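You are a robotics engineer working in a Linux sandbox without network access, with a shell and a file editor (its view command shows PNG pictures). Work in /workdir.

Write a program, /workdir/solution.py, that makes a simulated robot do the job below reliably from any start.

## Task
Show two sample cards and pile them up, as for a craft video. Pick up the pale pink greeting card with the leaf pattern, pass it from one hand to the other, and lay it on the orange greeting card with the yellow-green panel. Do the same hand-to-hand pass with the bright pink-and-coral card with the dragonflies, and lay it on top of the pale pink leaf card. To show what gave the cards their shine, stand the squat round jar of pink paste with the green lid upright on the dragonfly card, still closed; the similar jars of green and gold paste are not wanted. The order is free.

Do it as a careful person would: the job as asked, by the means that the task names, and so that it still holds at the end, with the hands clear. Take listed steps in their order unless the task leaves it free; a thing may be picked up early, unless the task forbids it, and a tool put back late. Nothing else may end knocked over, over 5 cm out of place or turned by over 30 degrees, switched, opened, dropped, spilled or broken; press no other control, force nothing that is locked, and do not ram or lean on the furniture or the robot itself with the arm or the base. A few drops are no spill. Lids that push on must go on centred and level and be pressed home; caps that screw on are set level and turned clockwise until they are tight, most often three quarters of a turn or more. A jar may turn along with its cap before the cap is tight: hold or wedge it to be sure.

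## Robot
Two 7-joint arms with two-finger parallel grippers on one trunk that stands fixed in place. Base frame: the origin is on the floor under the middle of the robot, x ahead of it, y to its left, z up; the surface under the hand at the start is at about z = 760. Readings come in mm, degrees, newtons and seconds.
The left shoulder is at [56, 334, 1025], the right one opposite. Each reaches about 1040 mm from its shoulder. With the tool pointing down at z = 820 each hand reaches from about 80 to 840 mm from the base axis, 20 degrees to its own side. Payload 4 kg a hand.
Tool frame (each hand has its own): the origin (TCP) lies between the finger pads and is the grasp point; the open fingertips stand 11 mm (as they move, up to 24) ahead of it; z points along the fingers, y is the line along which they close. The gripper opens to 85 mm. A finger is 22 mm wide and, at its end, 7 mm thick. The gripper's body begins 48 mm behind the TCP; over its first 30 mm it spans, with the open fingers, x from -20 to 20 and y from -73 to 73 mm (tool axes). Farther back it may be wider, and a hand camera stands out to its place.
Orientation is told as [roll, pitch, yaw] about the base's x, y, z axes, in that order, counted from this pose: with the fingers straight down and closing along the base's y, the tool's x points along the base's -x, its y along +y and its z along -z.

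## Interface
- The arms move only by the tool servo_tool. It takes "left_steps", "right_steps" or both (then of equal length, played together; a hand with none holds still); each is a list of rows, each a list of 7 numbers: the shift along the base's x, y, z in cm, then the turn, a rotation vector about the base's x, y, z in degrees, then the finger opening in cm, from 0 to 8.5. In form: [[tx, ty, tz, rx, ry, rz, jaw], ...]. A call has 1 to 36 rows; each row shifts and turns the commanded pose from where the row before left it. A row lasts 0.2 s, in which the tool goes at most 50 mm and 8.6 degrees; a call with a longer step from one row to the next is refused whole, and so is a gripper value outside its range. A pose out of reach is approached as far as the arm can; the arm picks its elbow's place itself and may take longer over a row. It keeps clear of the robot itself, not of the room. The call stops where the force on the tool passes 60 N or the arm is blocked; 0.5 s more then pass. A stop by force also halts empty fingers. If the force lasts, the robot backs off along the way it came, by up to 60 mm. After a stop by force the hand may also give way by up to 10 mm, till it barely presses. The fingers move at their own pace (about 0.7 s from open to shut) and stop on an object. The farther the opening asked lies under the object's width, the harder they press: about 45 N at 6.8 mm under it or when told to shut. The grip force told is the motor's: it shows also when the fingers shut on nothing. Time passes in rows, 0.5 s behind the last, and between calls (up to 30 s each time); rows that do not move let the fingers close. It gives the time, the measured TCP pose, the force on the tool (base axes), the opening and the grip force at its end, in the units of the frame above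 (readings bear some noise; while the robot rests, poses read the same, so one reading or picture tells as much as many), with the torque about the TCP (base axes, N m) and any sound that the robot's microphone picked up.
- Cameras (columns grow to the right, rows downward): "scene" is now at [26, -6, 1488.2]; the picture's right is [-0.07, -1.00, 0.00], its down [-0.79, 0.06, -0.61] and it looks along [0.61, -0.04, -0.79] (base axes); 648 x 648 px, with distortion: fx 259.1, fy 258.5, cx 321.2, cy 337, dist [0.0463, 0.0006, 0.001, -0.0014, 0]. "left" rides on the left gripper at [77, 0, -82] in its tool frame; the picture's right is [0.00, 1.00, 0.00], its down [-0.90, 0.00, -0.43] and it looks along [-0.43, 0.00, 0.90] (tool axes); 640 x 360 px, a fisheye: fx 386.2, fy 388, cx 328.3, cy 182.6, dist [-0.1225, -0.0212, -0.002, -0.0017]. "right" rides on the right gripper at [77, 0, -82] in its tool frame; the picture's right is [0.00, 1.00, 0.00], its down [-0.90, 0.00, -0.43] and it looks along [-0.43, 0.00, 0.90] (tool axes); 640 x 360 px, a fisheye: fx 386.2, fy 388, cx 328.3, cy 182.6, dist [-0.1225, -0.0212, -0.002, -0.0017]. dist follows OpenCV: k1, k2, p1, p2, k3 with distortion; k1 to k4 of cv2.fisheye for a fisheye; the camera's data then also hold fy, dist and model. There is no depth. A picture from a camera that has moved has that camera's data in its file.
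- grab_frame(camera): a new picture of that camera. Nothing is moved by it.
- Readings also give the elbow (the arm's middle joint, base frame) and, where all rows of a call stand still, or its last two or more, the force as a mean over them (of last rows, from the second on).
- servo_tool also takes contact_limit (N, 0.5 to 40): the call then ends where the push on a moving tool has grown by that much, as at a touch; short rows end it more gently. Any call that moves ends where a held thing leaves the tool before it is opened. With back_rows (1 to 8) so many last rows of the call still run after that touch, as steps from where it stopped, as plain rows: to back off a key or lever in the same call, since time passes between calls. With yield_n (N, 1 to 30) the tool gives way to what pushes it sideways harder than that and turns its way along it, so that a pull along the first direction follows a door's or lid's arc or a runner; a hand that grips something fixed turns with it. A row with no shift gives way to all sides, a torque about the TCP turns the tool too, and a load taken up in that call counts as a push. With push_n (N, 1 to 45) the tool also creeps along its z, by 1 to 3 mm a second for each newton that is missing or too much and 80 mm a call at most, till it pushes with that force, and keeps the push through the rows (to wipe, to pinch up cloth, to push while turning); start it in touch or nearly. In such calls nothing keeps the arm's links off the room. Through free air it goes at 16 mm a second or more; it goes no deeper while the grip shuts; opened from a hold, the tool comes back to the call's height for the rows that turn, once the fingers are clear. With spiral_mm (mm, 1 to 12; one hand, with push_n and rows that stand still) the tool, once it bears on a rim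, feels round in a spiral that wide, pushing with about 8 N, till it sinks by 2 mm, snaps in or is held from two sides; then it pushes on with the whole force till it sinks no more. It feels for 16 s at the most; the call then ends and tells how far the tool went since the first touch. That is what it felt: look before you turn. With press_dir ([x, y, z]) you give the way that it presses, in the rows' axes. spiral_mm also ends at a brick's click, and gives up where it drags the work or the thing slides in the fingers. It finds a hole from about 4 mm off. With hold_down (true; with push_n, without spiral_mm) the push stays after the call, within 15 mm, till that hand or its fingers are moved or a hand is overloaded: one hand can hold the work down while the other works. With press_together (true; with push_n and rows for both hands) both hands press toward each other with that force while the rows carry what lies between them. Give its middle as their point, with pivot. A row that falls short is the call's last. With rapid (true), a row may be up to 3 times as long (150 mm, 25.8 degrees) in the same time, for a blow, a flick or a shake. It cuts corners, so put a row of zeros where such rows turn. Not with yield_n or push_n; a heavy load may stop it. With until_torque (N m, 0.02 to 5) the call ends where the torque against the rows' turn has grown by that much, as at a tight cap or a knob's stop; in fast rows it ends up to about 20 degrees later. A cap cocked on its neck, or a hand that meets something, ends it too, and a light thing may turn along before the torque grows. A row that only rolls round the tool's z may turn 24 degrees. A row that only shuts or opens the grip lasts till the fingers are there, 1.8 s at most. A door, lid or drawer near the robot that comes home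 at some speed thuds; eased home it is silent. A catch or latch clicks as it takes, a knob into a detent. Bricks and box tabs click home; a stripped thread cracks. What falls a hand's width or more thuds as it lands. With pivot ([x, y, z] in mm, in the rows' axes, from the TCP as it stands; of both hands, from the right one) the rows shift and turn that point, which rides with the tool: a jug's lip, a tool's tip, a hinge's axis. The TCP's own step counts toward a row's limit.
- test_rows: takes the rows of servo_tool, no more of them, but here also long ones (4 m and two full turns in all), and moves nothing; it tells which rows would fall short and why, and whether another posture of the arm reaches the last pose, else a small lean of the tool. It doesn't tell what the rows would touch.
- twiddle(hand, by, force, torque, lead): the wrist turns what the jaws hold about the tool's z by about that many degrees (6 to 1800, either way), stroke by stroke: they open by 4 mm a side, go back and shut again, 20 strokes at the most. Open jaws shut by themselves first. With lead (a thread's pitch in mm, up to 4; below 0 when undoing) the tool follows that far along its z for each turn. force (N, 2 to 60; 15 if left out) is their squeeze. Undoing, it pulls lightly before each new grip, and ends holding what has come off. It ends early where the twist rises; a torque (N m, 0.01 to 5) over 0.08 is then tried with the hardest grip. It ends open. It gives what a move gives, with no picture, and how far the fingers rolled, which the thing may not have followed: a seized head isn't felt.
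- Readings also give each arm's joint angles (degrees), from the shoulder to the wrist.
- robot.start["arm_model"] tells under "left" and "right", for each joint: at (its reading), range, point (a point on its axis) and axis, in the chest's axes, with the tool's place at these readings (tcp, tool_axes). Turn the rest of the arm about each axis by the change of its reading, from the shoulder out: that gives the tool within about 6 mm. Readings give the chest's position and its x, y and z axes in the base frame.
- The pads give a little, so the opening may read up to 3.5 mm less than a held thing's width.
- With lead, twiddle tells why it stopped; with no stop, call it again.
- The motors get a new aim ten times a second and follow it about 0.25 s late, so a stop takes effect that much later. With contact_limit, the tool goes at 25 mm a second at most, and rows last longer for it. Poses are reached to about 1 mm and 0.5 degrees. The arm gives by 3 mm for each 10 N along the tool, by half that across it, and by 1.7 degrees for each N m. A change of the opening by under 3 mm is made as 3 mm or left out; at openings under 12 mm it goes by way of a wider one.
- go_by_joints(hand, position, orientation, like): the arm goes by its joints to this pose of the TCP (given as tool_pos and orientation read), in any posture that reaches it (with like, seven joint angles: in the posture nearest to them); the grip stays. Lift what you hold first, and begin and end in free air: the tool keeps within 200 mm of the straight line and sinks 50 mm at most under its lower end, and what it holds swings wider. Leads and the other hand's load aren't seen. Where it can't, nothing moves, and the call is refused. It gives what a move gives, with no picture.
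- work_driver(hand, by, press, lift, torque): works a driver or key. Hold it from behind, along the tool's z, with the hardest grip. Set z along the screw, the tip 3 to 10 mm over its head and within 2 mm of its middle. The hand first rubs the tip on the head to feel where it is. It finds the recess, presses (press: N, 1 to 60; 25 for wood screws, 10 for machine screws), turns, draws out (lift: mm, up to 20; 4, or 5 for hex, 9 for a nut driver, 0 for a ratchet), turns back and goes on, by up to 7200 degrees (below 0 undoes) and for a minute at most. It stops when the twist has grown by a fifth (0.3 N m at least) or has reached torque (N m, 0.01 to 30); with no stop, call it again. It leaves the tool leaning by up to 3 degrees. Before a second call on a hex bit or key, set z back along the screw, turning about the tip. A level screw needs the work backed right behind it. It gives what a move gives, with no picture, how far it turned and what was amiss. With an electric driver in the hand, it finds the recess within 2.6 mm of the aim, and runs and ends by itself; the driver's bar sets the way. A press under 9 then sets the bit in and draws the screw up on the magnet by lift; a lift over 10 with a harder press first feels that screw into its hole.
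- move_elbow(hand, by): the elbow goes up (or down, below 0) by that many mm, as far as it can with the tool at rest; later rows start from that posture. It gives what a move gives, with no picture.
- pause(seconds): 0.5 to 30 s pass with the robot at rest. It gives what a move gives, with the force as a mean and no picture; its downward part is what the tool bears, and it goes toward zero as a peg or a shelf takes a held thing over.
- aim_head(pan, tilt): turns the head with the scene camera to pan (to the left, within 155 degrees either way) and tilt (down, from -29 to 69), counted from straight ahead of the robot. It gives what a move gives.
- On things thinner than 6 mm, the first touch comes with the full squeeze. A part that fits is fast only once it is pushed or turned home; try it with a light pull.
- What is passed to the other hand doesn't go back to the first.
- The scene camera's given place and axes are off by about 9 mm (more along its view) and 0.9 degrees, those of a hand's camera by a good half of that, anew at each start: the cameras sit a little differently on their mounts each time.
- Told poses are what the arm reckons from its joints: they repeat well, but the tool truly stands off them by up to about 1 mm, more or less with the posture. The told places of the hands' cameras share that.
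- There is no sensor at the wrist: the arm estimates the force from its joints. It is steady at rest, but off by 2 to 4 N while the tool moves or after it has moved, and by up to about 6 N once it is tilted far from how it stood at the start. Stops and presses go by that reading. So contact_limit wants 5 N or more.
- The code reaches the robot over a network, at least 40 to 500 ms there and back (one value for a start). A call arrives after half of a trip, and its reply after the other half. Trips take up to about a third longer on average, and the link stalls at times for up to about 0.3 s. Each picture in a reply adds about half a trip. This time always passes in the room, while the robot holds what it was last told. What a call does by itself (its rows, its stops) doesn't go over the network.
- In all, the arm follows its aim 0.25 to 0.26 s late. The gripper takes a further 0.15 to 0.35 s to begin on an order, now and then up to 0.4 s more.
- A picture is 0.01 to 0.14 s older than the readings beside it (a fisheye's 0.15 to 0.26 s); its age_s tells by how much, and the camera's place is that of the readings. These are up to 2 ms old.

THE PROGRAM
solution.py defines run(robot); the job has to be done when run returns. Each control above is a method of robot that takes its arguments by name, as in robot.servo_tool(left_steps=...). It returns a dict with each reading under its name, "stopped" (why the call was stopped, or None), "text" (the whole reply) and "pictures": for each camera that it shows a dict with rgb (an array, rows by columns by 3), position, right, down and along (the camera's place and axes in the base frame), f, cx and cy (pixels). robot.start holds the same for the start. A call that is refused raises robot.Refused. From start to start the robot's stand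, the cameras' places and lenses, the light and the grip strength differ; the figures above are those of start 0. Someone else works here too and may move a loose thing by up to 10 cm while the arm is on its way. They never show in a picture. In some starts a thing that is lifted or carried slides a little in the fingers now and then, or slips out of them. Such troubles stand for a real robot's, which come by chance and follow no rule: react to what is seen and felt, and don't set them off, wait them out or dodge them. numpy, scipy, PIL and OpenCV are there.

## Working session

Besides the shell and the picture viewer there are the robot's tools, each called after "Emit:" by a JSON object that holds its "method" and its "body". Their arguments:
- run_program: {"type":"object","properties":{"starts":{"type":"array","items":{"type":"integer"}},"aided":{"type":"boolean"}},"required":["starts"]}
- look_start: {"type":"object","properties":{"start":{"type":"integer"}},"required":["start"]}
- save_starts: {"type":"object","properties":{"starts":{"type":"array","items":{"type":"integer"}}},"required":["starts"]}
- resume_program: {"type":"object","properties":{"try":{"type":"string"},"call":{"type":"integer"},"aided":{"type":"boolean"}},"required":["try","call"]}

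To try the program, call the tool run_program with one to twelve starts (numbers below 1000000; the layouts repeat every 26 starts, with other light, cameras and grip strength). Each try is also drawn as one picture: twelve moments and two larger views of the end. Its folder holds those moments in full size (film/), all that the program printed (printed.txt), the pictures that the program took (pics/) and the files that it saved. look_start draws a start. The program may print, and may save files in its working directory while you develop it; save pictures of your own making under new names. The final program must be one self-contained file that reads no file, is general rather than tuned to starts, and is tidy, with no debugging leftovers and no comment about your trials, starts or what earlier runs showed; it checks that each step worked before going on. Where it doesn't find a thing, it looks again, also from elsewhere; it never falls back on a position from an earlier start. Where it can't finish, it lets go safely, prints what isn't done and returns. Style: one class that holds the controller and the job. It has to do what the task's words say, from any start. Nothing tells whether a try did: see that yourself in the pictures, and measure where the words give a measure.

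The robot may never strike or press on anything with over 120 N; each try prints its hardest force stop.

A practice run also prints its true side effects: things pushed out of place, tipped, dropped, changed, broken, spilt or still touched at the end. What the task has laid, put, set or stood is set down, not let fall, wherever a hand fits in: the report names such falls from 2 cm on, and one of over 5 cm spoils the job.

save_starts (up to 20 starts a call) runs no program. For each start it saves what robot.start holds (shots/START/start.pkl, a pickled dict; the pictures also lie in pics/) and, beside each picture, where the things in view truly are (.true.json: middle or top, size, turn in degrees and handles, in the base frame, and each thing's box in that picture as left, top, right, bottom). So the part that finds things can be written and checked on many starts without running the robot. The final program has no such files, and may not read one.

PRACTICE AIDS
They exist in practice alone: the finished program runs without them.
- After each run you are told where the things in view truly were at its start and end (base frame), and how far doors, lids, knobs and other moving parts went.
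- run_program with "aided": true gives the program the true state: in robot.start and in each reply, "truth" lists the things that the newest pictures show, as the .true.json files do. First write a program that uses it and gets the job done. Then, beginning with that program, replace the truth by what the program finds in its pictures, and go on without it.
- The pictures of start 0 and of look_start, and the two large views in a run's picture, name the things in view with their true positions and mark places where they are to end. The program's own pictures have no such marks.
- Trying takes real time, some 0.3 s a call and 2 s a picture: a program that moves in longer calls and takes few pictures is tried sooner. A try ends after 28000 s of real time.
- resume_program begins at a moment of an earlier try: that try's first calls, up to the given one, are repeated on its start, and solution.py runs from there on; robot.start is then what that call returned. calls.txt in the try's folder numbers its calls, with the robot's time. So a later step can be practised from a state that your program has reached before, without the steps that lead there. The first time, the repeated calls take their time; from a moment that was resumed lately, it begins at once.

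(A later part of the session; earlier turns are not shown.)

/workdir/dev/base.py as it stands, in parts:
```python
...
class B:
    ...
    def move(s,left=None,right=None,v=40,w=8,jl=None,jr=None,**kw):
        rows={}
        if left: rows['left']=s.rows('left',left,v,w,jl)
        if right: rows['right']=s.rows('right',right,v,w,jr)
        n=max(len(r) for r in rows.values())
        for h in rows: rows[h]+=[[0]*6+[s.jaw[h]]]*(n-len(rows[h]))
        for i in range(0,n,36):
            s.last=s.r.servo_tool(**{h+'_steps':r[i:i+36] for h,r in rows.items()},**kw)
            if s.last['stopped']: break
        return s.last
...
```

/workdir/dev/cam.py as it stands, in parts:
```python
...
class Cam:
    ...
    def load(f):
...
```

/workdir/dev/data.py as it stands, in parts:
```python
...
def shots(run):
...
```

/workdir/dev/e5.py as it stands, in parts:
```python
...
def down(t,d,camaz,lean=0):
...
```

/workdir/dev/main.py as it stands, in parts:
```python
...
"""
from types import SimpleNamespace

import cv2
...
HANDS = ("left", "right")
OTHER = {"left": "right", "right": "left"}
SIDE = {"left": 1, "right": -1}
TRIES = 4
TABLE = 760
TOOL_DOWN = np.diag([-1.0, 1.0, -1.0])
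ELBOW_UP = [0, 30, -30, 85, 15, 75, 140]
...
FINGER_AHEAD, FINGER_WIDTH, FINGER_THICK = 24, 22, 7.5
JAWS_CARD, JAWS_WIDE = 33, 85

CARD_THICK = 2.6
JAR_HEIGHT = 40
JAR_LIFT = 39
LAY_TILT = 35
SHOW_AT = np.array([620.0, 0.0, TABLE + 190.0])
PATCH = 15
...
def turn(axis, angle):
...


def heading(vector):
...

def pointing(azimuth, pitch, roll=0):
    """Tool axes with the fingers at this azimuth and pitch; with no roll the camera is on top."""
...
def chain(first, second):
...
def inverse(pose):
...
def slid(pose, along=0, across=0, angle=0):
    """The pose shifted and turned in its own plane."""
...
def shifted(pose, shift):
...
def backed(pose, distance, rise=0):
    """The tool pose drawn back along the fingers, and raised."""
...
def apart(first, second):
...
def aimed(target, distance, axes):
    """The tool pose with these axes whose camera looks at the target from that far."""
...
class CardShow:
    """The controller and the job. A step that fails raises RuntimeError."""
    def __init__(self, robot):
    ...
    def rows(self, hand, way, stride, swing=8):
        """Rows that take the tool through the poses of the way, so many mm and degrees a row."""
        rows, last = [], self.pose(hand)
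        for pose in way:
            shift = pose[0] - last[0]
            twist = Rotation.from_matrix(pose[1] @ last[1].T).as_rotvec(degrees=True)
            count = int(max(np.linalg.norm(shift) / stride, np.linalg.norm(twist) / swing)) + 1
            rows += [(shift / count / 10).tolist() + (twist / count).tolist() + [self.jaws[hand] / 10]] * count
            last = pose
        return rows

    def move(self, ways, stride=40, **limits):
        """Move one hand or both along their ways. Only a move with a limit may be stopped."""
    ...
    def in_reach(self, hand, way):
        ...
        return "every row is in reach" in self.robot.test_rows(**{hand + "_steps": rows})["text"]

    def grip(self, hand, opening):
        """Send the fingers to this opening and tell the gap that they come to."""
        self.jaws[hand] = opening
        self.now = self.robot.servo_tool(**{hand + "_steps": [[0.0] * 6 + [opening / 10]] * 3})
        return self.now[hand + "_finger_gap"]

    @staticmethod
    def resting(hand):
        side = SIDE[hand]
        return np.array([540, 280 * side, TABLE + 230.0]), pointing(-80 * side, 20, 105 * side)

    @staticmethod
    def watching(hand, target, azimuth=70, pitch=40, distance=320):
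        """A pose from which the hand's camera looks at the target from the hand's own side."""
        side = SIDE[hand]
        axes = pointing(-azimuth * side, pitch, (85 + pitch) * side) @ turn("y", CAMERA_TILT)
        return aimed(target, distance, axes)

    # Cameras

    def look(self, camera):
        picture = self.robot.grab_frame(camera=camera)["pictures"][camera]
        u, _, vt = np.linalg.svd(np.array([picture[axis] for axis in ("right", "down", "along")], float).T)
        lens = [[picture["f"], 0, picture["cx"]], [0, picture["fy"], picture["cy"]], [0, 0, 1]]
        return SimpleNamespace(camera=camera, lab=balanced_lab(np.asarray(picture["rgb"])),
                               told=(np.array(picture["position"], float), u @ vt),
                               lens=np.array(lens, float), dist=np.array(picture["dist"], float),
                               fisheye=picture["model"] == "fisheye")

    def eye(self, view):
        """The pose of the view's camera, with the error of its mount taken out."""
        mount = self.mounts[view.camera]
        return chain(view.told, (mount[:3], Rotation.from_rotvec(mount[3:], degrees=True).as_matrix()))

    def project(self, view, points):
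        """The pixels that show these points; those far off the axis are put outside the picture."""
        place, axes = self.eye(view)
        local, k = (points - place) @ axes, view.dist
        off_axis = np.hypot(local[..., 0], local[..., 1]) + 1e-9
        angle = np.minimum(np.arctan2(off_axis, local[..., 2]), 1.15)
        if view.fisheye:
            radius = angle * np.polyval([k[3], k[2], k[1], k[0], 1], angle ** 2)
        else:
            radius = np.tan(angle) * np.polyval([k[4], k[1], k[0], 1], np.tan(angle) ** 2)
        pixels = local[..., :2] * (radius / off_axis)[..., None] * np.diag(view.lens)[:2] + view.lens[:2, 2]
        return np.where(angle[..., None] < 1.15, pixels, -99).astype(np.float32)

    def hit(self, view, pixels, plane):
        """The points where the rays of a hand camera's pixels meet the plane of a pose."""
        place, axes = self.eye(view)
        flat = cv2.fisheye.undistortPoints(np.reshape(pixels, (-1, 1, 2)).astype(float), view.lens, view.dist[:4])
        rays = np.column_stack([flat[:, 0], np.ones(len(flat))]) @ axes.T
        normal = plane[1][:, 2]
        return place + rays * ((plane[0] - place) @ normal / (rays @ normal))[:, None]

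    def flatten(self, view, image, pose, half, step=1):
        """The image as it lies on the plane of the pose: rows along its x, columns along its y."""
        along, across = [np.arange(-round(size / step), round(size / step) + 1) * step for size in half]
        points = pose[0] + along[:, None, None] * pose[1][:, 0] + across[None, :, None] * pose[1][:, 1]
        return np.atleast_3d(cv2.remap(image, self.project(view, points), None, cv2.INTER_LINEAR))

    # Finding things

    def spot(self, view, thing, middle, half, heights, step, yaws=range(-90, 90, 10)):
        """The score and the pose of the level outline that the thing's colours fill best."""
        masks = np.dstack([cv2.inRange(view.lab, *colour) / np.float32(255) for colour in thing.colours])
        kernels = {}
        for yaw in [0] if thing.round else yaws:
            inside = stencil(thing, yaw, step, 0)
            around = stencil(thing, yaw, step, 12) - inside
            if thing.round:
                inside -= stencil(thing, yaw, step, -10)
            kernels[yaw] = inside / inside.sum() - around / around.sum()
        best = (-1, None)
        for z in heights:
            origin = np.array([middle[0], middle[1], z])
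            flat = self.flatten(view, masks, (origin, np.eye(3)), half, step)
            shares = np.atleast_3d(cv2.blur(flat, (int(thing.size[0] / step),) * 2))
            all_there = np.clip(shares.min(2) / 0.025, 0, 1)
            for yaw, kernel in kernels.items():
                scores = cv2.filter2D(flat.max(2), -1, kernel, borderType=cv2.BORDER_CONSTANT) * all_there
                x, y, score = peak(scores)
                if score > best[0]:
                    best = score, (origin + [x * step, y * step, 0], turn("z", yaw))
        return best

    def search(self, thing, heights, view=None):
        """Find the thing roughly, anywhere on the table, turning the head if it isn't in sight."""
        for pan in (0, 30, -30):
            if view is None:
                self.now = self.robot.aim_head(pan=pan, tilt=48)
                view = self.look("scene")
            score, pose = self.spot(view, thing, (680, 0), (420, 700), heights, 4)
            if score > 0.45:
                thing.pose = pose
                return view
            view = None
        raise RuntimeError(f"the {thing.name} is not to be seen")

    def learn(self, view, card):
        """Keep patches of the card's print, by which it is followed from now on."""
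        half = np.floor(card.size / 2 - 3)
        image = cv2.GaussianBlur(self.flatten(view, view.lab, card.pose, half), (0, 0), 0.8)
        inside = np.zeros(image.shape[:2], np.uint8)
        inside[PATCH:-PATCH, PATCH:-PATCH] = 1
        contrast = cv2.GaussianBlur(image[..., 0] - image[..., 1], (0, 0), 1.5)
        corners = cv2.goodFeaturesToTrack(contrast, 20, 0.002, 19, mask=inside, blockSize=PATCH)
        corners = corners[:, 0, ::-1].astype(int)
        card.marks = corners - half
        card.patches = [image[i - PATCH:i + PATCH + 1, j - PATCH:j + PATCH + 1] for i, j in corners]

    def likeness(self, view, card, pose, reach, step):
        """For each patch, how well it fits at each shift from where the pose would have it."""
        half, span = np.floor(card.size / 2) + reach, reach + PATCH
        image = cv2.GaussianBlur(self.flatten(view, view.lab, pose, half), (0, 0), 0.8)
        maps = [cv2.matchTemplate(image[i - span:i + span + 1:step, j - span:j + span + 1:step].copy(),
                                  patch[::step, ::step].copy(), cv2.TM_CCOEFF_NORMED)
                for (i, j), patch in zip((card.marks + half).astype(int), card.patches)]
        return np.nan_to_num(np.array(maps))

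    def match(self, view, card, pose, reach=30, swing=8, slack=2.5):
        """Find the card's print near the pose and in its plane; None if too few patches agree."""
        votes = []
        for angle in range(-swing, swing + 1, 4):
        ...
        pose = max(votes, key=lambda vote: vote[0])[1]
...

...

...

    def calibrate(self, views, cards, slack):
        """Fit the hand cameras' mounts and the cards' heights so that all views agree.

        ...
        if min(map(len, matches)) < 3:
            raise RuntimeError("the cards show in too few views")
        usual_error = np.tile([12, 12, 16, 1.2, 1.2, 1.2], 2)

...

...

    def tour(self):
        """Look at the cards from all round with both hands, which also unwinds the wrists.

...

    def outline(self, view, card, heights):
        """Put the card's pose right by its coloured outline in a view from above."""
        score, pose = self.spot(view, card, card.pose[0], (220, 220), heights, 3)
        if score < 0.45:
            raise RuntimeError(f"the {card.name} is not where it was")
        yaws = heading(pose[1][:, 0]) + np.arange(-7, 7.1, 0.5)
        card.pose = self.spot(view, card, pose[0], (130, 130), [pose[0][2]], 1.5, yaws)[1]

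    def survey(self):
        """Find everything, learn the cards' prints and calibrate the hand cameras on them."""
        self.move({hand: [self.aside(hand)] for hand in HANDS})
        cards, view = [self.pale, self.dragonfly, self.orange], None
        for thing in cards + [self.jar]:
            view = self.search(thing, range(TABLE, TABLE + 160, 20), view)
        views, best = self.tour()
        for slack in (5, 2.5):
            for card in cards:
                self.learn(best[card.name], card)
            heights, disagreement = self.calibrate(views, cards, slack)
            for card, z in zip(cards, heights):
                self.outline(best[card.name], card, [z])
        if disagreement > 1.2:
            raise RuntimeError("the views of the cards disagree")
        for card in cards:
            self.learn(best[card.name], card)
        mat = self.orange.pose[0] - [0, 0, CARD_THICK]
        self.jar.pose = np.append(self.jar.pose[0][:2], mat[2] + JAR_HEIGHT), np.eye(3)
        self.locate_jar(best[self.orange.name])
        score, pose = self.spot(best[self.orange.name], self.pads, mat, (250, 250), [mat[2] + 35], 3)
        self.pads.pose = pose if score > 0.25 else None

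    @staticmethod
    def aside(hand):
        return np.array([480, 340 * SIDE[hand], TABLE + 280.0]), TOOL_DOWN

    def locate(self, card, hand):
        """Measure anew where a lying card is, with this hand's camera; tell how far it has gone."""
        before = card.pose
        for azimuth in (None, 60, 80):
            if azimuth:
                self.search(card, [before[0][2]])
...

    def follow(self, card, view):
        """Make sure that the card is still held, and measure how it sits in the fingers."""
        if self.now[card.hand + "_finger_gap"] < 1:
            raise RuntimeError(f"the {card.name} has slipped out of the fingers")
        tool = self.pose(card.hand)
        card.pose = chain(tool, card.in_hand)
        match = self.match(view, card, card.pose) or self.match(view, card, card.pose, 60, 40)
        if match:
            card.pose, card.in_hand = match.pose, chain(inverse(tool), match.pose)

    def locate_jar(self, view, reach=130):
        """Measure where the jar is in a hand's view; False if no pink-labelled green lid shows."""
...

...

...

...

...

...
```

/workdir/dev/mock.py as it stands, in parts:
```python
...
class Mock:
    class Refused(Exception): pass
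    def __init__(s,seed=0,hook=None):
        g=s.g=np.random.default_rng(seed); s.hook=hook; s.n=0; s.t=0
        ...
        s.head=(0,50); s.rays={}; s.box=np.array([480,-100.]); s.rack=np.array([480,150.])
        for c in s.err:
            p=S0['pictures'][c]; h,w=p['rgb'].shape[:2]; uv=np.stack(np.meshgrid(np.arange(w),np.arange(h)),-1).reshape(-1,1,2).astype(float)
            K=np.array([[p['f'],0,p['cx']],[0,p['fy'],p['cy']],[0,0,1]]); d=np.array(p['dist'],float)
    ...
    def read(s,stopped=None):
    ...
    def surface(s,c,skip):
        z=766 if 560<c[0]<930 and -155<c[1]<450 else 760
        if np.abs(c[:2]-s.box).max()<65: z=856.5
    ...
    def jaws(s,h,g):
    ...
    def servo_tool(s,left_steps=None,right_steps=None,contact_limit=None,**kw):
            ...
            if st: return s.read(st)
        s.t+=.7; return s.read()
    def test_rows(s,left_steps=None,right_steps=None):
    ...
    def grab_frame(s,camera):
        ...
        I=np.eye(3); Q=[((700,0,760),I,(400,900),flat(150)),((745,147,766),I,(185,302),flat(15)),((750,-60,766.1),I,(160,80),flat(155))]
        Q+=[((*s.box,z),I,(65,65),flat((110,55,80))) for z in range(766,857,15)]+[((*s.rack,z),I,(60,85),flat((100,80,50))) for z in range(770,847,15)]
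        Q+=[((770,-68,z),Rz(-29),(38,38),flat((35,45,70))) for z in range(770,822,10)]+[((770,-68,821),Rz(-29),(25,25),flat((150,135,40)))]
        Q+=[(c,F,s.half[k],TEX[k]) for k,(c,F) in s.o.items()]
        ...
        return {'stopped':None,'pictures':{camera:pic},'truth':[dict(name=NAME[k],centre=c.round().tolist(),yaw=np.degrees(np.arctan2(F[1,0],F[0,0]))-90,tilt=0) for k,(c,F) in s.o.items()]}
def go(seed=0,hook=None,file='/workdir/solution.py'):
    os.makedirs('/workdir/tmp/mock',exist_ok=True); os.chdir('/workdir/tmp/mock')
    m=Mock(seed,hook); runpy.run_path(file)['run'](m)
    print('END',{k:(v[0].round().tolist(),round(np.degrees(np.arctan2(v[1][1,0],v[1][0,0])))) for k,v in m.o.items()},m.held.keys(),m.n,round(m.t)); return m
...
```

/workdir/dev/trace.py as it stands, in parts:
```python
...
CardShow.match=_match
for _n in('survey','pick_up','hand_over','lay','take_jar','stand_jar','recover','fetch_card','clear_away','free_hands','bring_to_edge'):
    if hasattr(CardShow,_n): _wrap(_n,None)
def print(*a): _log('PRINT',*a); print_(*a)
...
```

```bash
cd /workdir; ls runs/012_start16/pics | head -8; grep -l "pigment" -r runs/012_start16/pics runs/008_start5 2>/dev/null | head -3; cat dev/kin.py; grep -n "pigment" -r dev/*.py | head -5; sed -n '1,/== pick_up/p' runs/012_start16/log.txt | cut -c1-190 | grep -v "pic "
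```

```text
000_left.json
000_left.png
000_right.json
000_right.png
000_scene.json
000_scene.png
003_scene.json
003_scene.png
runs/008_start5/shots.pkl
import numpy as np, pickle
from scipy.spatial.transform import Rotation as Rot
S=pickle.load(open('/workdir/shots/0/start.pkl','rb'))
CH=np.array([0,0,1024.8])
def rot(a,t):
    K=np.array([[0,-a[2],a[1]],[a[2],0,-a[0]],[-a[1],a[0],0]]); return np.eye(3)+np.sin(t)*K+(1-np.cos(t))*K@K
class Arm:
    def __init__(s,h):
        m=S['arm_model'][h]; s.at=np.array(m['at']); s.rng=np.array(m['range']); s.pt=np.array(m['point'])+CH
        s.ax=np.array(m['axis']); s.ax/=np.linalg.norm(s.ax,axis=1,keepdims=True); s.tcp=np.array(m['tcp'])+CH
        u,_,v=np.linalg.svd(np.array(m['tool_axes']).T); s.R=u@v
    def fk(s,q):
        R=np.eye(3);t=np.zeros(3);P=[];A=[]
        for i in range(7):
            P.append(R@s.pt[i]+t);A.append(R@s.ax[i])
            r=rot(s.ax[i],np.radians(q[i]-s.at[i])); t=t+R@(s.pt[i]-r@s.pt[i]); R=R@r
        return R@s.tcp+t,R@s.R,np.array(P),np.array(A)
    def ik(s,p,R,q,it=60):
        q=np.array(q,float)
        for _ in range(it):
            t,Q,P,A=s.fk(q)
            e=np.r_[(p-t)/300,Rot.from_matrix(R@Q.T).as_rotvec()]
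            if np.linalg.norm(e)<1e-3: return q,True
            J=np.vstack([np.cross(A,t-P).T/300,A.T])
            dq=np.degrees(J.T@np.linalg.solve(J@J.T+1e-3*np.eye(6),e)); m=np.abs(dq).max()
            if m>20: dq*=20/m
            q=np.clip(q+dq,s.rng[:,0],s.rng[:,1])
        return q,False
    def margin(s,q): return np.minimum(q-s.rng[:,0],s.rng[:,1]-q).min()
    def sols(s,p,R,n=30,seed=0):
        g=np.random.default_rng(seed);out=[]
        for i in range(n):
            q0=g.uniform(s.rng[:,0],s.rng[:,1])*0.8; q0[1]=abs(q0[1])
            q,ok=s.ik(np.array(p,float),R,q0)
            if ok and q[1]>0: out.append(q)
        return out
ARM={h:Arm(h) for h in('left','right')}
== survey
#1 servo 1.9 L[480,340,1040] g85.1 F1 q[-26,19,-33,88,11,76,171] R[480,-340,1040] g85.1 F2 q[-31,21,-42,88,14,77,168] 
#2 aim_h 3.2 
    spot pale pink card 0.73 (422.2 -89.5 900.0 y0.0)
    spot dragonfly card 0.77 (477.5 138.7 860.0 y0.0)
    spot orange card 0.64 (718.1 67.9 780.0 y-20.0)
    spot jar of pink paste 0.72 (822.3 -52.9 840.0 y0.0)
#4 servo 9.8 L[402,157,1060] g85.1 F0 q[-5,14,-40,91,9,78,144] R[402,-107,1060] g85.1 F2 q[-1,19,-47,87,14,80,133] 
    spot pale pink card 0.70 (445.4 -105.5 860.0 y0.0)
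    spot pale pink card 0.71 (445.3 -105.2 860.0 y0.0)
    spot dragonfly card 0.70 (481.0 133.2 850.0 y0.0)
    spot dragonfly card 0.71 (480.7 133.4 850.0 y0.0)
#7 servo 15.9 L[463,179,1038] g85.1 F2 q[-15,17,-24,95,-19,67,90] R[464,-151,1038] g85.1 F2 q[-16,18,-30,95,-17,65,84] 
#10 servo 20.2 L[462,146,1041] g85.1 F1 q[34,10,5,99,7,58,-32] R[462,-118,1041] g85.1 F1 q[32,12,-2,96,10,60,-38] 
    spot pale pink card 0.69 (454.2 -97.4 860.0 y0.0)
    spot pale pink card 0.70 (454.3 -97.0 860.0 y0.0)
    spot dragonfly card 0.74 (481.8 131.7 850.0 y0.0)
    spot dragonfly card 0.75 (482.0 131.9 850.0 y0.0)
#13 servo 25.2 L[670,140,959] g85.1 F1 q[29,32,9,88,12,33,-31] R[670,-125,959] g85.1 F1 q[27,32,4,87,16,35,-35] 
    spot orange card 0.67 (723.8 66.0 790.0 y-20.0)
    spot orange card 0.67 (723.8 66.1 790.0 y-20.0)
#16 servo 30.3 L[468,197,1036] g85.1 F2 q[38,18,28,89,-8,75,-99] R[467,-162,1036] g85.1 F2 q[38,19,22,86,-7,76,-106] 
#19 servo 34.2 L[484,270,991] g85.1 F1 q[3,38,34,88,-50,100,-113] R[485,-236,991] g85.1 F2 q[3,36,27,89,-48,96,-118] 
    calibrate [858.1 848.7 767.3] rms 0.48 [ 0.2  1.3  8.9  0.3 -0.2  0.3] [ 5.7  3.6 -5.6 -0.  -0.2 -0.3]
    spot pale pink card 0.65 (449.7 -100.5 858.1 y0.0)
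    spot pale pink card 0.65 (449.8 -100.8 858.1 y0.0)
    spot dragonfly card 0.75 (481.2 133.3 848.7 y0.0)
    spot dragonfly card 0.75 (481.6 133.0 848.7 y0.0)
    spot orange card 0.66 (725.9 64.3 767.3 y-20.0)
    spot orange card 0.66 (726.1 63.9 767.3 y-20.0)
    calibrate [858.2 848.8 767.2] rms 0.39 [ 0.1  1.3  8.7  0.3 -0.2  0.3] [ 5.7  3.4 -5.6 -0.1 -0.3 -0.2]
    spot pale pink card 0.65 (449.8 -101.0 858.2 y0.0)
    spot pale pink card 0.66 (449.8 -100.8 858.2 y0.0)
    spot dragonfly card 0.75 (481.7 132.9 848.8 y0.0)
    spot dragonfly card 0.75 (481.6 132.9 848.8 y0.0)
    spot orange card 0.66 (726.0 63.9 767.2 y-20.0)
    spot orange card 0.66 (726.0 64.0 767.2 y-20.0)
    spot jar of pink paste 0.79 (856.0 -56.7 804.6 y0.0)
    spot ink pads 0.32 (763.7 -53.8 799.6 y0.0)
#22 servo 45.0 L[540,280,990] g85.1 F2 q[-11,45,29,97,-73,102,-107] R[540,-280,989] g85.1 F4 q[-14,44,23,97,-71,99,-108] 
== pick_up pale pink card right
```

```bash
cd /workdir; python3 - <<'E'
import pickle,numpy as np
S=pickle.load(open('runs/008_start5/shots.pkl','rb'))
def walk(o):
    if isinstance(o,dict):
        if 'name' in o and 'centre' in o: yield o
        else:
            for v in o.values(): yield from walk(v)
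    elif isinstance(o,(list,tuple)):
        for v in o: yield from walk(v)
seen={}
for t in walk(S): seen.setdefault(t['name'],t)
def R(a): a=np.radians(a); return np.array([[np.cos(a),-np.sin(a)],[np.sin(a),np.cos(a)]])
for n,t in seen.items():
    if any(k in n for k in('pigment','jar','dye pad lid','orange greeting')):
        c=np.array(t['centre'][:2]); s=np.array(t['size'][:2])/2
        C=[R(21)@(c+R(t['yaw'])@(s*[i,j])-[727,62]) for i in(-1,1) for j in(-1,1)]
        print(n,t['centre'],t['size'],t['yaw'],np.round(sorted(C,key=lambda p:-p[1])[:2]).tolist())
E
```

```text
orange greeting card [727.0, 62.0, 767.0] [127.0, 157.0, 2.0] -111.0 [[78.0, 63.0], [-79.0, 63.0]]
pink mousse jar [857.0, -59.0, 784.0] [66.0, 66.0, 36.0] -88.0 [[182.0, -23.0], [121.0, -49.0]]
coral dye pad lid [656.0, -94.0, 778.0] [39.0, 68.0, 12.0] -66.0 [[-0.0, -133.0], [27.0, -161.0]]
pink dye pad lid [639.0, -57.0, 778.0] [39.0, 68.0, 12.0] -66.0 [[-29.0, -105.0], [-2.0, -132.0]]
yellow pigment pad lid [769.0, -68.0, 815.0] [65.0, 65.0, 10.0] -119.0 [[58.0, -70.0], [123.0, -79.0]]
yellow pigment ink pad [769.0, -68.0, 809.0] [75.0, 75.0, 14.0] -119.0 [[54.0, -64.0], [128.0, -74.0]]
red pigment pad lid [770.0, -66.0, 797.0] [65.0, 65.0, 10.0] -114.0 [[55.0, -70.0], [120.0, -73.0]]
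red pigment ink pad [770.0, -66.0, 791.0] [75.0, 75.0, 14.0] -114.0 [[51.0, -65.0], [125.0, -69.0]]
green pigment pad lid [768.0, -63.0, 779.0] [65.0, 65.0, 10.0] -112.0 [[51.0, -69.0], [116.0, -70.0]]
green pigment ink pad [768.0, -63.0, 773.0] [75.0, 75.0, 14.0] -112.0 [[46.0, -64.0], [121.0, -65.0]]
```

Emit:
{"method": "save_starts", "body": {"starts": [40,41,42,43,44,45,46,47,48,49,50,51,52,53,54,55,56,57,58,59]}}

```text
shots/40: start.pkl, pics/000_scene.true.json, pics/000_right.true.json, pics/000_left.true.json
shots/41: start.pkl, pics/000_scene.true.json, pics/000_right.true.json, pics/000_left.true.json
shots/42: start.pkl, pics/000_scene.true.json, pics/000_right.true.json, pics/000_left.true.json
shots/43: start.pkl, pics/000_scene.true.json, pics/000_right.true.json, pics/000_left.true.json
shots/44: start.pkl, pics/000_scene.true.json, pics/000_right.true.json, pics/000_left.true.json
shots/45: start.pkl, pics/000_scene.true.json, pics/000_right.true.json, pics/000_left.true.json
shots/46: start.pkl, pics/000_scene.true.json, pics/000_right.true.json, pics/000_left.true.json
shots/47: start.pkl, pics/000_scene.true.json, pics/000_right.true.json, pics/000_left.true.json
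shots/48: start.pkl, pics/000_scene.true.json, pics/000_right.true.json, pics/000_left.true.json
shots/49: start.pkl, pics/000_scene.true.json, pics/000_right.true.json, pics/000_left.true.json
shots/50: start.pkl, pics/000_scene.true.json, pics/000_right.true.json, pics/000_left.true.json
shots/51: start.pkl, pics/000_scene.true.json, pics/000_right.true.json, pics/000_left.true.json
shots/52: start.pkl, pics/000_scene.true.json, pics/000_right.true.json, pics/000_left.true.json
shots/53: start.pkl, pics/000_scene.true.json, pics/000_right.true.json, pics/000_left.true.json
shots/54: start.pkl, pics/000_scene.true.json, pics/000_right.true.json, pics/000_left.true.json
shots/55: start.pkl, pics/000_scene.true.json, pics/000_right.true.json, pics/000_left.true.json
shots/56: start.pkl, pics/000_scene.true.json, pics/000_right.true.json, pics/000_left.true.json
shots/57: start.pkl, pics/000_scene.true.json, pics/000_right.true.json, pics/000_left.true.json
shots/58: start.pkl, pics/000_scene.true.json, pics/000_right.true.json, pics/000_left.true.json
shots/59: start.pkl, pics/000_scene.true.json, pics/000_right.true.json, pics/000_left.true.json
```

Emit:
{"method": "save_starts", "body": {"starts": [60,61,62,63,64,65,66,67,68,69,70,71,72,73,74,75,76,77,78,79]}}

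```text
shots/60: start.pkl, pics/000_scene.true.json, pics/000_right.true.json, pics/000_left.true.json
shots/61: start.pkl, pics/000_scene.true.json, pics/000_right.true.json, pics/000_left.true.json
shots/62: start.pkl, pics/000_scene.true.json, pics/000_right.true.json, pics/000_left.true.json
shots/63: start.pkl, pics/000_scene.true.json, pics/000_right.true.json, pics/000_left.true.json
shots/64: start.pkl, pics/000_scene.true.json, pics/000_right.true.json, pics/000_left.true.json
shots/65: start.pkl, pics/000_scene.true.json, pics/000_right.true.json, pics/000_left.true.json
shots/66: start.pkl, pics/000_scene.true.json, pics/000_right.true.json, pics/000_left.true.json
shots/67: start.pkl, pics/000_scene.true.json, pics/000_right.true.json, pics/000_left.true.json
shots/68: start.pkl, pics/000_scene.true.json, pics/000_right.true.json, pics/000_left.true.json
shots/69: start.pkl, pics/000_scene.true.json, pics/000_right.true.json, pics/000_left.true.json
shots/70: start.pkl, pics/000_scene.true.json, pics/000_right.true.json, pics/000_left.true.json
shots/71: start.pkl, pics/000_scene.true.json, pics/000_right.true.json, pics/000_left.true.json
shots/72: start.pkl, pics/000_scene.true.json, pics/000_right.true.json, pics/000_left.true.json
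shots/73: start.pkl, pics/000_scene.true.json, pics/000_right.true.json, pics/000_left.true.json
shots/74: start.pkl, pics/000_scene.true.json, pics/000_right.true.json, pics/000_left.true.json
shots/75: start.pkl, pics/000_scene.true.json, pics/000_right.true.json, pics/000_left.true.json
shots/76: start.pkl, pics/000_scene.true.json, pics/000_right.true.json, pics/000_left.true.json
shots/77: start.pkl, pics/000_scene.true.json, pics/000_right.true.json, pics/000_left.true.json
shots/78: start.pkl, pics/000_scene.true.json, pics/000_right.true.json, pics/000_left.true.json
shots/79: start.pkl, pics/000_scene.true.json, pics/000_right.true.json, pics/000_left.true.json
```

```bash
cd /workdir; python3 - <<'E'
import pickle,numpy as np
Q=[];P=[];O=[]
for s in range(80):
    S=pickle.load(open(f'shots/{s}/start.pkl','rb'))
    for h,sd in(('left',1),('right',-1)):
        q=S[h+'_joint angles']; p=np.array(S[h+'_tool_pos'])*[1,sd,1]; Q.append(q); P.append(p); O.append(S[h+'_orientation'])
        if q[1]<5 or q[6]<90 or abs(q[2])>100 or abs(q[4])>70: print(s,h,q,p)
Q,P,O=map(np.array,(Q,P,O))
for A in(Q,P,O): print(np.percentile(A,[0,5,50,95,100],axis=0).round().astype(int).tolist())
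E
```

```text
25 left [139.6, -47.0, 83.7, 90.6, 46.8, 94.2, 125.6] [ 477.   260.9 1034.8]
54 left [138.8, -44.9, 81.9, 87.1, 45.1, 97.9, 127.6] [ 473.5  266.3 1065.1]
[[-46, -47, -86, 72, 4, 69, 126], [-38, 13, -73, 76, 7, 75, 137], [-10, 22, -45, 84, 15, 82, 144], [5, 34, -25, 91, 32, 88, 161], [140, 39, 84, 93, 47, 98, 164]]
[[407, 95, 997], [415, 128, 1002], [473, 193, 1055], [516, 274, 1102], [530, 306, 1107]]
[[0, 0, 0], [0, 0, 0], [0, 0, 0], [0, 0, 0], [0, 0, 0]]
```

```bash
cd /workdir; cp dev/main.py dev/main_v1.py; python3 - <<'E'
s=open('dev/main.py').read()
def sub(a,b,new):
    global s
    i=s.index(a); j=s.index(b,i) if b else len(s)
    s=s[:i]+new+s[j:]
def rep(a,new):
    global s
    assert s.count(a)==1,(a,s.count(a)); s=s.replace(a,new)

rep("JAWS_CARD, JAWS_WIDE = 33, 85\n","JAWS_CARD, JAWS_JAR, JAWS_WIDE = 33, 55, 85\n")
rep("JAR_LIFT = 39\nLAY_TILT = 35\n","JAR_GRIP = np.array([0.0, 0.0, -5.0])\nJAR_LIFT = 39\nPINCH_DEPTH = 36\nLAY_TILT = 35\n")

rep('''            rows += [(shift / count / 10).tolist() + (twist / count).tolist() + [self.jaws[hand] / 10]] * count
''','''            rows += [np.r_[shift / count / 10, twist / count, self.jaws[hand] / 10].tolist()] * count
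''')
rep('''    @staticmethod
    def resting(hand):''','''    def holds(self, hand):
        return self.now[hand + "_finger_gap"] > self.jaws[hand] + 1.2

    @staticmethod
    def aside(hand):
        return np.array([480, 340 * SIDE[hand], TABLE + 280.0]), TOOL_DOWN

    @staticmethod
    def facing(hand):
        return np.array([650, 200 * SIDE[hand], TABLE + 240.0]), pointing(-10 * SIDE[hand], 70)

    @staticmethod
    def resting(hand):''')

sub('    def tour(self):','    def locate(self, card, hand):','''    def outline(self, view, card, heights):
        """Put the card's pose right by its coloured outline in a view from above, if it shows."""
        score, pose = self.spot(view, card, card.pose[0], (220, 220), heights, 3)
        if score > 0.45:
            yaws = heading(pose[1][:, 0]) + np.arange(-7, 7.1, 0.5)
            card.pose = self.spot(view, card, pose[0], (130, 130), [pose[0][2]], 1.5, yaws)[1]
        return score > 0.45

    def tour(self):
        """Look at the cards from all round with both hands, which also winds the wrists for the job.

        Returns all the views and, for each card, the one that shows it from straight above.
        """
        views, best = [], {}
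        stands = [self.pale, self.dragonfly]
        for cards, azimuth, lean in ((stands, 180, 0), (stands, 90, 25), (stands, 0, 15),
                                     ([self.orange], 0, 30), (stands, -90, 0)):
            middle = np.mean([card.pose[0] for card in cards], axis=0)
            if len(cards) == 1:
                middle[1] = (middle[1] + self.jar.pose[0][1]) / 2
            self.move({hand: [aimed(middle + [0, 132 * side, 0], 290, pointing(-azimuth * side, 90 - lean))]
                       for hand, side in SIDE.items()})
            pair = {hand: self.look(hand) for hand in HANDS}
            views += pair.values()
            for card in cards if azimuth in (180, 0) else []:
                best[card.name] = pair["left" if card.pose[0][1] > middle[1] else "right"]
                self.outline(best[card.name], card, np.arange(TABLE, TABLE + 150, 10))
        self.move({hand: [self.watching(hand, middle + [30, 86 * side, 0], 75, 35)]
                   for hand, side in SIDE.items()})
        return views + [self.look(hand) for hand in HANDS], best

    def measure(self, views, best):
        """Learn the cards' prints and calibrate the hand cameras on them; False if the views disagree."""
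        cards = [self.pale, self.dragonfly, self.orange]
        for slack in (5, 2.5):
            for card in cards:
                self.learn(best[card.name], card)
            heights, disagreement = self.calibrate(views, cards, slack)
            if not all(self.outline(best[card.name], card, [z]) for card, z in zip(cards, heights)):
                return False
        for card in cards:
            self.learn(best[card.name], card)
        view, mat = best[self.orange.name], self.orange.pose[0] - [0, 0, CARD_THICK]
        self.jar.pose = np.append(self.jar.pose[0][:2], mat[2] + JAR_HEIGHT), np.eye(3)
        self.locate_jar(view)
        score, pose = self.spot(view, self.pads, mat, (250, 250), [mat[2] + 35], 3)
        self.pads.pose = pose if score > 0.25 else None
        return disagreement < 1.2

    def survey(self):
        """Find everything, first roughly with the head's camera and then closely with the hands'."""
        for _ in range(TRIES):
            self.move({hand: [self.aside(hand)] for hand in HANDS})
            view = None
            for thing in (self.pale, self.dragonfly, self.orange, self.jar):
                view = self.search(thing, range(TABLE, TABLE + 160, 20), view)
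            if self.measure(*self.tour()):
                self.move({hand: [self.resting(hand)] for hand in HANDS})
                return
            self.mounts.update(left=np.zeros(6), right=np.zeros(6))
            self.move({hand: [(self.aside(hand)[0], pointing(azimuth * side, 90)) for azimuth in (90, 0, -90)]
                       for hand, side in SIDE.items()})
        raise RuntimeError("the views of the cards disagree")

''')
rep('''            raise RuntimeError("the cards show in too few views")
''','''            return [card.pose[0][2] for card in cards], np.inf
''')

sub('    def follow(self, card, view):','    def locate_jar(','''    def follow(self, card, view):
        """Make sure that the card is still held, and measure how it sits in the fingers."""
        if not self.holds(card.hand):
            raise RuntimeError(f"the {card.name} has slipped out of the fingers")
        tool = self.pose(card.hand)
        card.pose = chain(tool, card.in_hand)
        match = self.match(view, card, card.pose) or self.match(view, card, card.pose, 60, 40)
        if match:
            card.pose, card.in_hand = match.pose, chain(inverse(tool), match.pose)

''')

sub('    @staticmethod\n    def pinch(',None,'''    @staticmethod
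    def pinch(card, hand, along, slant):
        """The tool pose that takes the card by its faces at the long edge on the hand's side."""
        side = SIDE[hand]
        tip = np.array([along, side * (card.size[1] / 2 - PINCH_DEPTH), -CARD_THICK / 2])
        return backed(chain(card.pose, (tip, pointing(-side * (90 - slant), 0, 90 * side))), FINGER_AHEAD)

    def take(self, card, hand):
        """Shut the fingers on the card; if it isn't between them, open them again."""
        if not 1.2 < self.grip(hand, 0) < 8:
            self.grip(hand, JAWS_CARD)
            return False
        place, axes = chain(inverse(self.pose(hand)), card.pose)
        place[1] = np.sign(axes[1, 2]) * CARD_THICK / 2
        card.hand, card.in_hand = hand, (place, axes)
        return True

    def pick_up(self, card, hand):
        """Take the card at the end that overhangs its stand, while the other hand watches."""
        other, along = OTHER[hand], 13 - card.size[0] / 2
        self.jaws[hand] = JAWS_CARD
        way = []
        for _ in range(TRIES + 1):
            before = backed(self.pinch(card, hand, along, 17), 100)
            above = shifted(before, [30, 0, 90])
            self.move({hand: way + [above, before], other: [self.watching(other, card.pose[0])]})
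            way = [above]
            if self.locate(card, other) > 4:
                continue
            self.move({hand: [self.pinch(card, hand, along, 17)]}, stride=15)
            if self.locate(card, other) < 8 and self.take(card, hand):
                return
            self.move({hand: [before]}, stride=20)
        raise RuntimeError(f"the {card.name} could not be taken")

    def hand_over(self, card, below):
        """Show the card and pass it to the other hand, which grips it so as to lay it down well."""
        giver, taker = card.hand, OTHER[card.hand]
        self.jaws[taker] = JAWS_CARD
        tool, shown = self.pose(giver), chain((SHOW_AT, turn("z", -5)), inverse(card.in_hand))
        watch = {hand: self.watching(hand, SHOW_AT, 70, 30, 300) for hand in HANDS}
        self.move({taker: [watch[taker]], giver: [backed(tool, 0, 40)]}, stride=25)
        self.move({giver: [shifted(tool, [60, 0, 90]), shown]}, stride=25)
        slant = np.clip(8 - SIDE[taker] * heading(below.pose[1][:, 0]), 10, 30)
        along = -9 - (card.size[1] / 2 - PINCH_DEPTH) * np.tan(np.radians(slant))
        for _ in range(TRIES):
            self.follow(card, self.look(taker))
            grip = self.pinch(card, taker, along, slant)
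            self.move({taker: [backed(grip, 85)]})
            self.move({taker: [grip]}, stride=15)
            if self.take(card, taker):
                self.grip(giver, JAWS_CARD)
                self.move({giver: [backed(self.pose(giver), 80), watch[giver]]}, stride=30)
                return
            self.move({taker: [backed(grip, 85), watch[taker]]}, stride=25)
        raise RuntimeError(f"the {card.name} could not be passed")

    @staticmethod
    def leaning(card, goal, tilt, lift=0, across=0):
        """The card's pose when it is tilted up from the goal about its free edge, and shifted."""
        side, half = SIDE[card.hand], card.size[1] / 2
        edge = chain(goal, (np.array([0, side * (across - half), lift]), turn("x", side * tilt)))
        return slid(edge, across=side * half)

    def carrying(self, card, goal, *how):
        """The tool pose that holds the card leaning so."""
        return chain(self.leaning(card, goal, *how), inverse(card.in_hand))

    def lowering(self, card, goal):
        """The way on which the open lower finger lets the held edge down and then slips out from under it."""
        side, half = SIDE[card.hand], card.size[1] / 2
        tool = self.carrying(card, goal, LAY_TILT)
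        edges = [slid(self.leaning(card, goal, tilt), across=side * half)[0] for tilt in range(LAY_TILT, -1, -1)]
        rest = (edges[0] - tool[0]) @ tool[1]
        rest[1] = -np.sign(tool[1][2, 1]) * JAWS_CARD / 2
        tips = np.array([[x * FINGER_WIDTH / 2, y * (JAWS_CARD / 2 + FINGER_THICK), FINGER_AHEAD]
                         for x in (-1, 1) for y in (-1, 1)])
        way = []
        for count, edge in enumerate(edges[6:]):
            axes = goal[1] @ turn("x", side * min(0.6 * count, 12)) @ goal[1].T @ tool[1]
            pose = edge - [0, 0, CARD_THICK] - axes @ rest, axes
            corners = (pose[0] + tips @ axes.T - goal[0]) @ goal[1]
            room = corners[:, 2].min() - 1
            if room < 0:
                break
            way += [pose] if count % 3 == 2 else []
        lowest = backed(pose, 0, max(-room, 0))
        under = half - (side * corners[corners[:, 2] < corners[:, 2].mean(), 1]).min()
        return way + [lowest, shifted(lowest, goal[1] @ [0, side * (under + 1), 4])]

    def place_on(self, card, below):
        """Where the card is to lie: in reach, with its free edge on the card below, clear of the ink pads."""
        side = SIDE[card.hand]
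        goal = below.pose[0] + [0, 0, CARD_THICK], turn("z", np.clip(heading(below.pose[1][:, 0]), -35, 35))
        across = side * ((card.size - below.size)[1] / 2 + 3)
        if below is self.orange and self.pads.pose is not None and apart(goal, self.pads.pose) < 190:
            across -= 10 * np.sign(chain(inverse(goal), self.pads.pose)[0][1])
        for swing in range(0, 50, 10):
            swung = slid(goal, 0, across, side * swing)
            way = [self.carrying(card, swung, LAY_TILT, 16, 20), self.lowering(card, swung)[-1]]
            if self.in_reach(card.hand, way):
                return swung
        raise RuntimeError(f"the {below.name} is out of reach")

    def hover(self, card, below):
        """Hold the card nearly level, above and beside the pile, so that the pile can be seen."""
        beside = slid(shifted(below.pose, [-60, 0, 0]), angle=-heading(below.pose[1][:, 0]) / 2)
        self.move({card.hand: [self.carrying(card, beside, 5, 150, 90)]}, stride=30)

    def put_down(self, card, goal):
        """Rest the card's free edge at the goal, let the held edge down and draw the fingers out."""
        hand = card.hand
        way = self.lowering(card, goal)
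        self.move({hand: [self.carrying(card, goal, LAY_TILT, 2)]}, stride=8)
        self.grip(hand, JAWS_CARD)
        card.hand = None
        self.move({hand: way[:-1]}, stride=10)
        self.move({hand: way[-1:]}, stride=5)

    def lay(self, card, below):
        """Lay the held card on the one below, while the other hand watches."""
        hand, other = card.hand, OTHER[card.hand]
        for _ in range(TRIES):
            self.hover(card, below)
            self.move({other: [self.watching(other, below.pose[0] + [0, 0, 50], 55, 45, 330)]})
            if self.locate(below, other) < 15:
                break
        goal = self.place_on(card, below)
        try:
            self.move({hand: [self.carrying(card, goal, LAY_TILT, lift, 20) for lift in (65, 16)]}, stride=20)
            self.follow(card, self.look(other))
            self.put_down(card, goal)
        except RuntimeError:
            if self.holds(hand):
                raise
        card.hand, card.pose = None, goal
        self.move({hand: [backed(self.pose(hand), 10, 70), self.resting(hand)]})
        self.locate(card, other)
        self.move({other: [self.resting(other)]})
        if apart(card.pose, below.pose) > 45:
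            raise RuntimeError(f"the {card.name} lies askew on the {below.name}")

    def show_and_pile(self, card, below):
        """The hand on the card's side picks it up; the other one takes it over and lays it down."""
        middle = np.mean([self.pale.pose[0][1], self.dragonfly.pose[0][1]])
        self.pick_up(card, "left" if card.pose[0][1] > middle else "right")
        self.hand_over(card, below)
        self.lay(card, below)

    # Jar

    def jar_grip(self, hand):
        """The steepest grip across the jar's lid that the arm reaches with some room to spare."""
        place = self.jar.pose[0] + JAR_GRIP
        azimuth = np.clip(heading(place - [0, 330 * SIDE[hand], 0]), -12, 12)
        for pitch in range(56, 27, -4):
            grip = place, pointing(azimuth, pitch)
            far = shifted(grip, [10, 0, 0])
            if self.in_reach(hand, [backed(grip, 130, 20), far, backed(far, 0, JAR_LIFT)]):
                return grip
        raise RuntimeError("the jar is out of reach")

    def jar_standing(self, place):
        """The pose of the jar's lid if it stands at this place, on the pile or beside it."""
        top = self.dragonfly
        on_pile = (np.abs((place - top.pose[0]) @ top.pose[1])[:2] < top.size / 2).all()
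        ground = top.pose[0][2] if on_pile else self.orange.pose[0][2] - CARD_THICK
        return np.append(place[:2], ground + JAR_HEIGHT), np.eye(3)

    def round_the_pads(self, start, end):
        """Points from start to end that keep a carried jar and the fingers off the ink pads."""
        points = np.linspace(start, end, 9)
        if self.pads.pose is not None:
            away = (points - self.pads.pose[0]) * [1, 1, 0]
            distance = np.linalg.norm(away, axis=1)
            gone = np.linalg.norm(points - start, axis=1)
            room = np.minimum(np.minimum(distance[0] + 0.4 * gone, distance[-1] + 0.4 * gone[::-1]), 125)
            points += away * np.maximum(room / distance - 1, 0)[:, None]
        return points

    def see_jar_and_pile(self, hand, reach=130):
        """Measure the jar, and the top card if it shows too; False if the jar doesn't."""
        view = self.look(hand)
        match = self.match(view, self.dragonfly, self.dragonfly.pose, 110, 20)
        if match and apart(match.pose, self.dragonfly.pose) > 6:
            self.dragonfly.pose = match.pose
        if not self.locate_jar(view, reach):
            return False
        self.jar.pose = self.jar_standing(self.jar.pose[0])
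        return self.locate_jar(view, 70)

    def take_jar(self, hand):
        """Come up to the jar in stages, looking each time, and grip it."""
        for _ in range(TRIES + 2):
            grip = self.jar_grip(hand)
            for distance in (130, 50):
                self.move({hand: [backed(grip, distance, distance / 6)]})
                if not self.see_jar_and_pile(hand):
                    self.move({hand: [backed(grip, 130, 100)]})
                    if not self.see_jar_and_pile(hand, 220):
                        self.move({hand: [self.facing(hand)]})
                        self.search(self.jar, [self.jar.pose[0][2]])
                    break
                if apart(shifted(self.jar.pose, JAR_GRIP), grip) > distance / 6:
                    break
            else:
                grip = self.jar.pose[0] + JAR_GRIP, grip[1]
                self.move({hand: [grip]}, stride=8, contact_limit=8)
                if apart(self.pose(hand), grip) < 6 and 62 < self.grip(hand, JAWS_JAR) < 74:
                    return
                self.grip(hand, JAWS_WIDE)
            self.move({hand: [backed(grip, 130, 22)]})
        raise RuntimeError("the jar could not be taken")

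    def carry_jar(self, hand):
        """Carry the jar to the middle of the top card, so low that a slip does no harm; False if cut short."""
        place, axes = self.pose(hand)
        start = place + [0, 0, JAR_LIFT]
        points = self.round_the_pads(start, np.append(self.dragonfly.pose[0][:2], start[2]))
        try:
            self.move({hand: [(point, axes) for point in points]}, stride=15)
        except RuntimeError:
            return False
        return self.holds(hand)

    def set_down_jar(self, hand):
        """Lower the jar, if it is still held, till it stands; then let go and draw back."""
        place, axes = self.pose(hand)
        self.jar.pose = self.jar_standing(place)
        stand = self.jar.pose[0] + JAR_GRIP, axes
        if self.holds(hand):
            self.move({hand: [backed(stand, 0, -8)]}, stride=3, contact_limit=6)
        self.grip(hand, JAWS_WIDE)
        self.move({hand: [backed(self.pose(hand), 60, 20), backed(stand, 130, 80)]}, stride=25)

    def stand_jar(self):
        """Stand the jar on the top card, taking it anew if it slips or ends off the middle."""
        hand = "left" if self.jar.pose[0][1] > 0 else "right"
        self.jaws[hand] = JAWS_WIDE
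        upright = self.resting(hand)[0] + [60, 0, 10], pointing(70 * SIDE[hand], 90)
        self.move({hand: [upright, self.facing(hand)]})
        for _ in range(TRIES):
            self.take_jar(hand)
            carried = self.carry_jar(hand)
            self.set_down_jar(hand)
            if self.see_jar_and_pile(hand) and carried:
                if apart(self.jar.pose, shifted(self.dragonfly.pose, [0, 0, JAR_HEIGHT])) < 25:
                    self.move({hand: [self.facing(hand)]})
                    return
        raise RuntimeError("the jar could not be set down on the card")

    # The job

    def unwind(self):
        """Bring an arm that starts with its shoulder turned over into the usual posture."""
        for hand in HANDS:
            for rise in (0, 50, 100):
                if self.now[hand + "_joint angles"][1] < 0:
                    place = backed(self.aside(hand), rise)[0].tolist()
                    with suppress(self.robot.Refused):
                        self.now = self.robot.go_by_joints(hand=hand, position=place, orientation=[0, 0, 0],
                                                           like=ELBOW_UP)

    def let_go(self):
        """Lay a card that is still held on the pile, open both hands and draw them back."""
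        for card, below in ((self.pale, self.orange), (self.dragonfly, self.pale)):
            if card.hand and self.holds(card.hand):
                hand, other = card.hand, OTHER[card.hand]
                with suppress(RuntimeError, self.robot.Refused):
                    self.grip(other, JAWS_CARD)
                    self.move({other: [backed(self.pose(other), 80), self.resting(other)]})
                    self.move({hand: [backed(self.pose(hand), 0, 70)]}, stride=20)
                    self.hover(card, below)
                    goal = self.place_on(card, below)
                    self.move({hand: [self.carrying(card, goal, LAY_TILT, 65, 20)]}, stride=20)
                    self.put_down(card, goal)
        for hand in HANDS:
            with suppress(RuntimeError, self.robot.Refused):
                self.grip(hand, JAWS_CARD if self.jaws[hand] <= JAWS_CARD else JAWS_WIDE)
                self.move({hand: [backed(self.pose(hand), 70), backed(self.pose(hand), 70, 80)]}, stride=20)

    def run(self):
        to_do = ["pass the pale pink card and lay it on the orange card",
                 "pass the dragonfly card and lay it on the pale pink card",
                 "stand the jar of pink paste on the dragonfly card"]
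        try:
            self.unwind()
            self.survey()
            for card, below in ((self.pale, self.orange), (self.dragonfly, self.pale)):
                self.show_and_pile(card, below)
                to_do.pop(0)
            self.stand_jar()
        except (RuntimeError, self.robot.Refused) as error:
            self.let_go()
            print(f"Stopped: {error}. Not done: {'; '.join(to_do)}.")
        else:
            print("Done: both cards are passed and piled up, and the jar stands on top.")


def run(robot):
    CardShow(robot).run()
''')
rep("from types import SimpleNamespace\n","from contextlib import suppress\nfrom types import SimpleNamespace\n")
open('dev/main.py','w').write(s)

m=open('dev/mock.py').read()
m=m.replace("def __init__(s,seed=0,hook=None):","def __init__(s,seed=0,hook=None,shift=(0,0)):")
m=m.replace("        for c in s.err:\n","        s.shift=np.array([*shift,0.]); s.box=s.box+shift; s.rack=s.rack+shift\n        for v in s.o.values(): v[0]=v[0]+s.shift\n        for c in s.err:\n")
m=m.replace("z=766 if 560<c[0]<930 and -155<c[1]<450 else 760","z=766 if 560<c[0]-s.shift[0]<930 and -155<c[1]-s.shift[1]<450 else 760")
m=m.replace("        Q+=[((*s.box","        Q=[(c+s.shift,*r) for c,*r in Q]\n        Q+=[((*s.box").replace("((770,-68,z),Rz","((770,-68,z)+s.shift,Rz").replace("((770,-68,821),Rz","((770,-68,821)+s.shift,Rz")
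m=m.replace("        s.t+=.7; return s.read()","        for h in rows:\n            d=np.linalg.norm(s.tool[h][0]-310*s.tool[h][1][:,2]-[56,334 if h=='left' else -334,1025])\n            if not 275<d<715: print('  reach',s.n,h,round(d),s.tool[h][0].round())\n        s.t+=.7; return s.read()")
m=m.replace("def go(seed=0,hook=None,file='/workdir/solution.py'):","def go(seed=0,hook=None,shift=(0,0),file='/workdir/solution.py'):").replace("m=Mock(seed,hook)","m=Mock(seed,hook,shift)")
open('dev/mock.py','w').write(m)
t=open('dev/trace.py').read()
t=t.replace("'recover','fetch_card','clear_away','free_hands','bring_to_edge'","'let_go','put_down','carry_jar','set_down_jar','push_home'")
open('dev/trace.py','w').write(t)
E
cat dev/main.py dev/trace.py > solution.py; cd dev; time python3 -c "
import mock
for sh in((0,0),(50,50),(0,-50)): print(sh); mock.go(1,None,sh)"
```

```text
(0, 0)
Done: both cards are passed and piled up, and the jar stands on top.
END {'P': ([726.0, 65.0, 771.0], -20), 'D': ([729.0, 72.0, 773.0], -20), 'O': ([727.0, 62.0, 768.0], -21), 'J': ([730.0, 72.0, 813.0], 2)} dict_keys([]) 56 127
(50, 50)
  reach 20 right 716 [715. -18. 991.]
  reach 50 right 722 [906.  -8. 800.]
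  reach 51 right 722 [906.  -8. 800.]
Done: both cards are passed and piled up, and the jar stands on top.
END {'P': ([776.0, 116.0, 771.0], -20), 'D': ([779.0, 121.0, 773.0], -20), 'O': ([777.0, 112.0, 768.0], -21), 'J': ([780.0, 122.0, 813.0], 2)} dict_keys([]) 56 129
(0, -50)
Done: both cards are passed and piled up, and the jar stands on top.
END {'P': ([726.0, 15.0, 771.0], -20), 'D': ([729.0, 21.0, 773.0], -20), 'O': ([727.0, 12.0, 768.0], -21), 'J': ([730.0, 22.0, 813.0], 2)} dict_keys([]) 56 127
real	1m3.279s
user	1m4.622s
sys	0m0.368s
```

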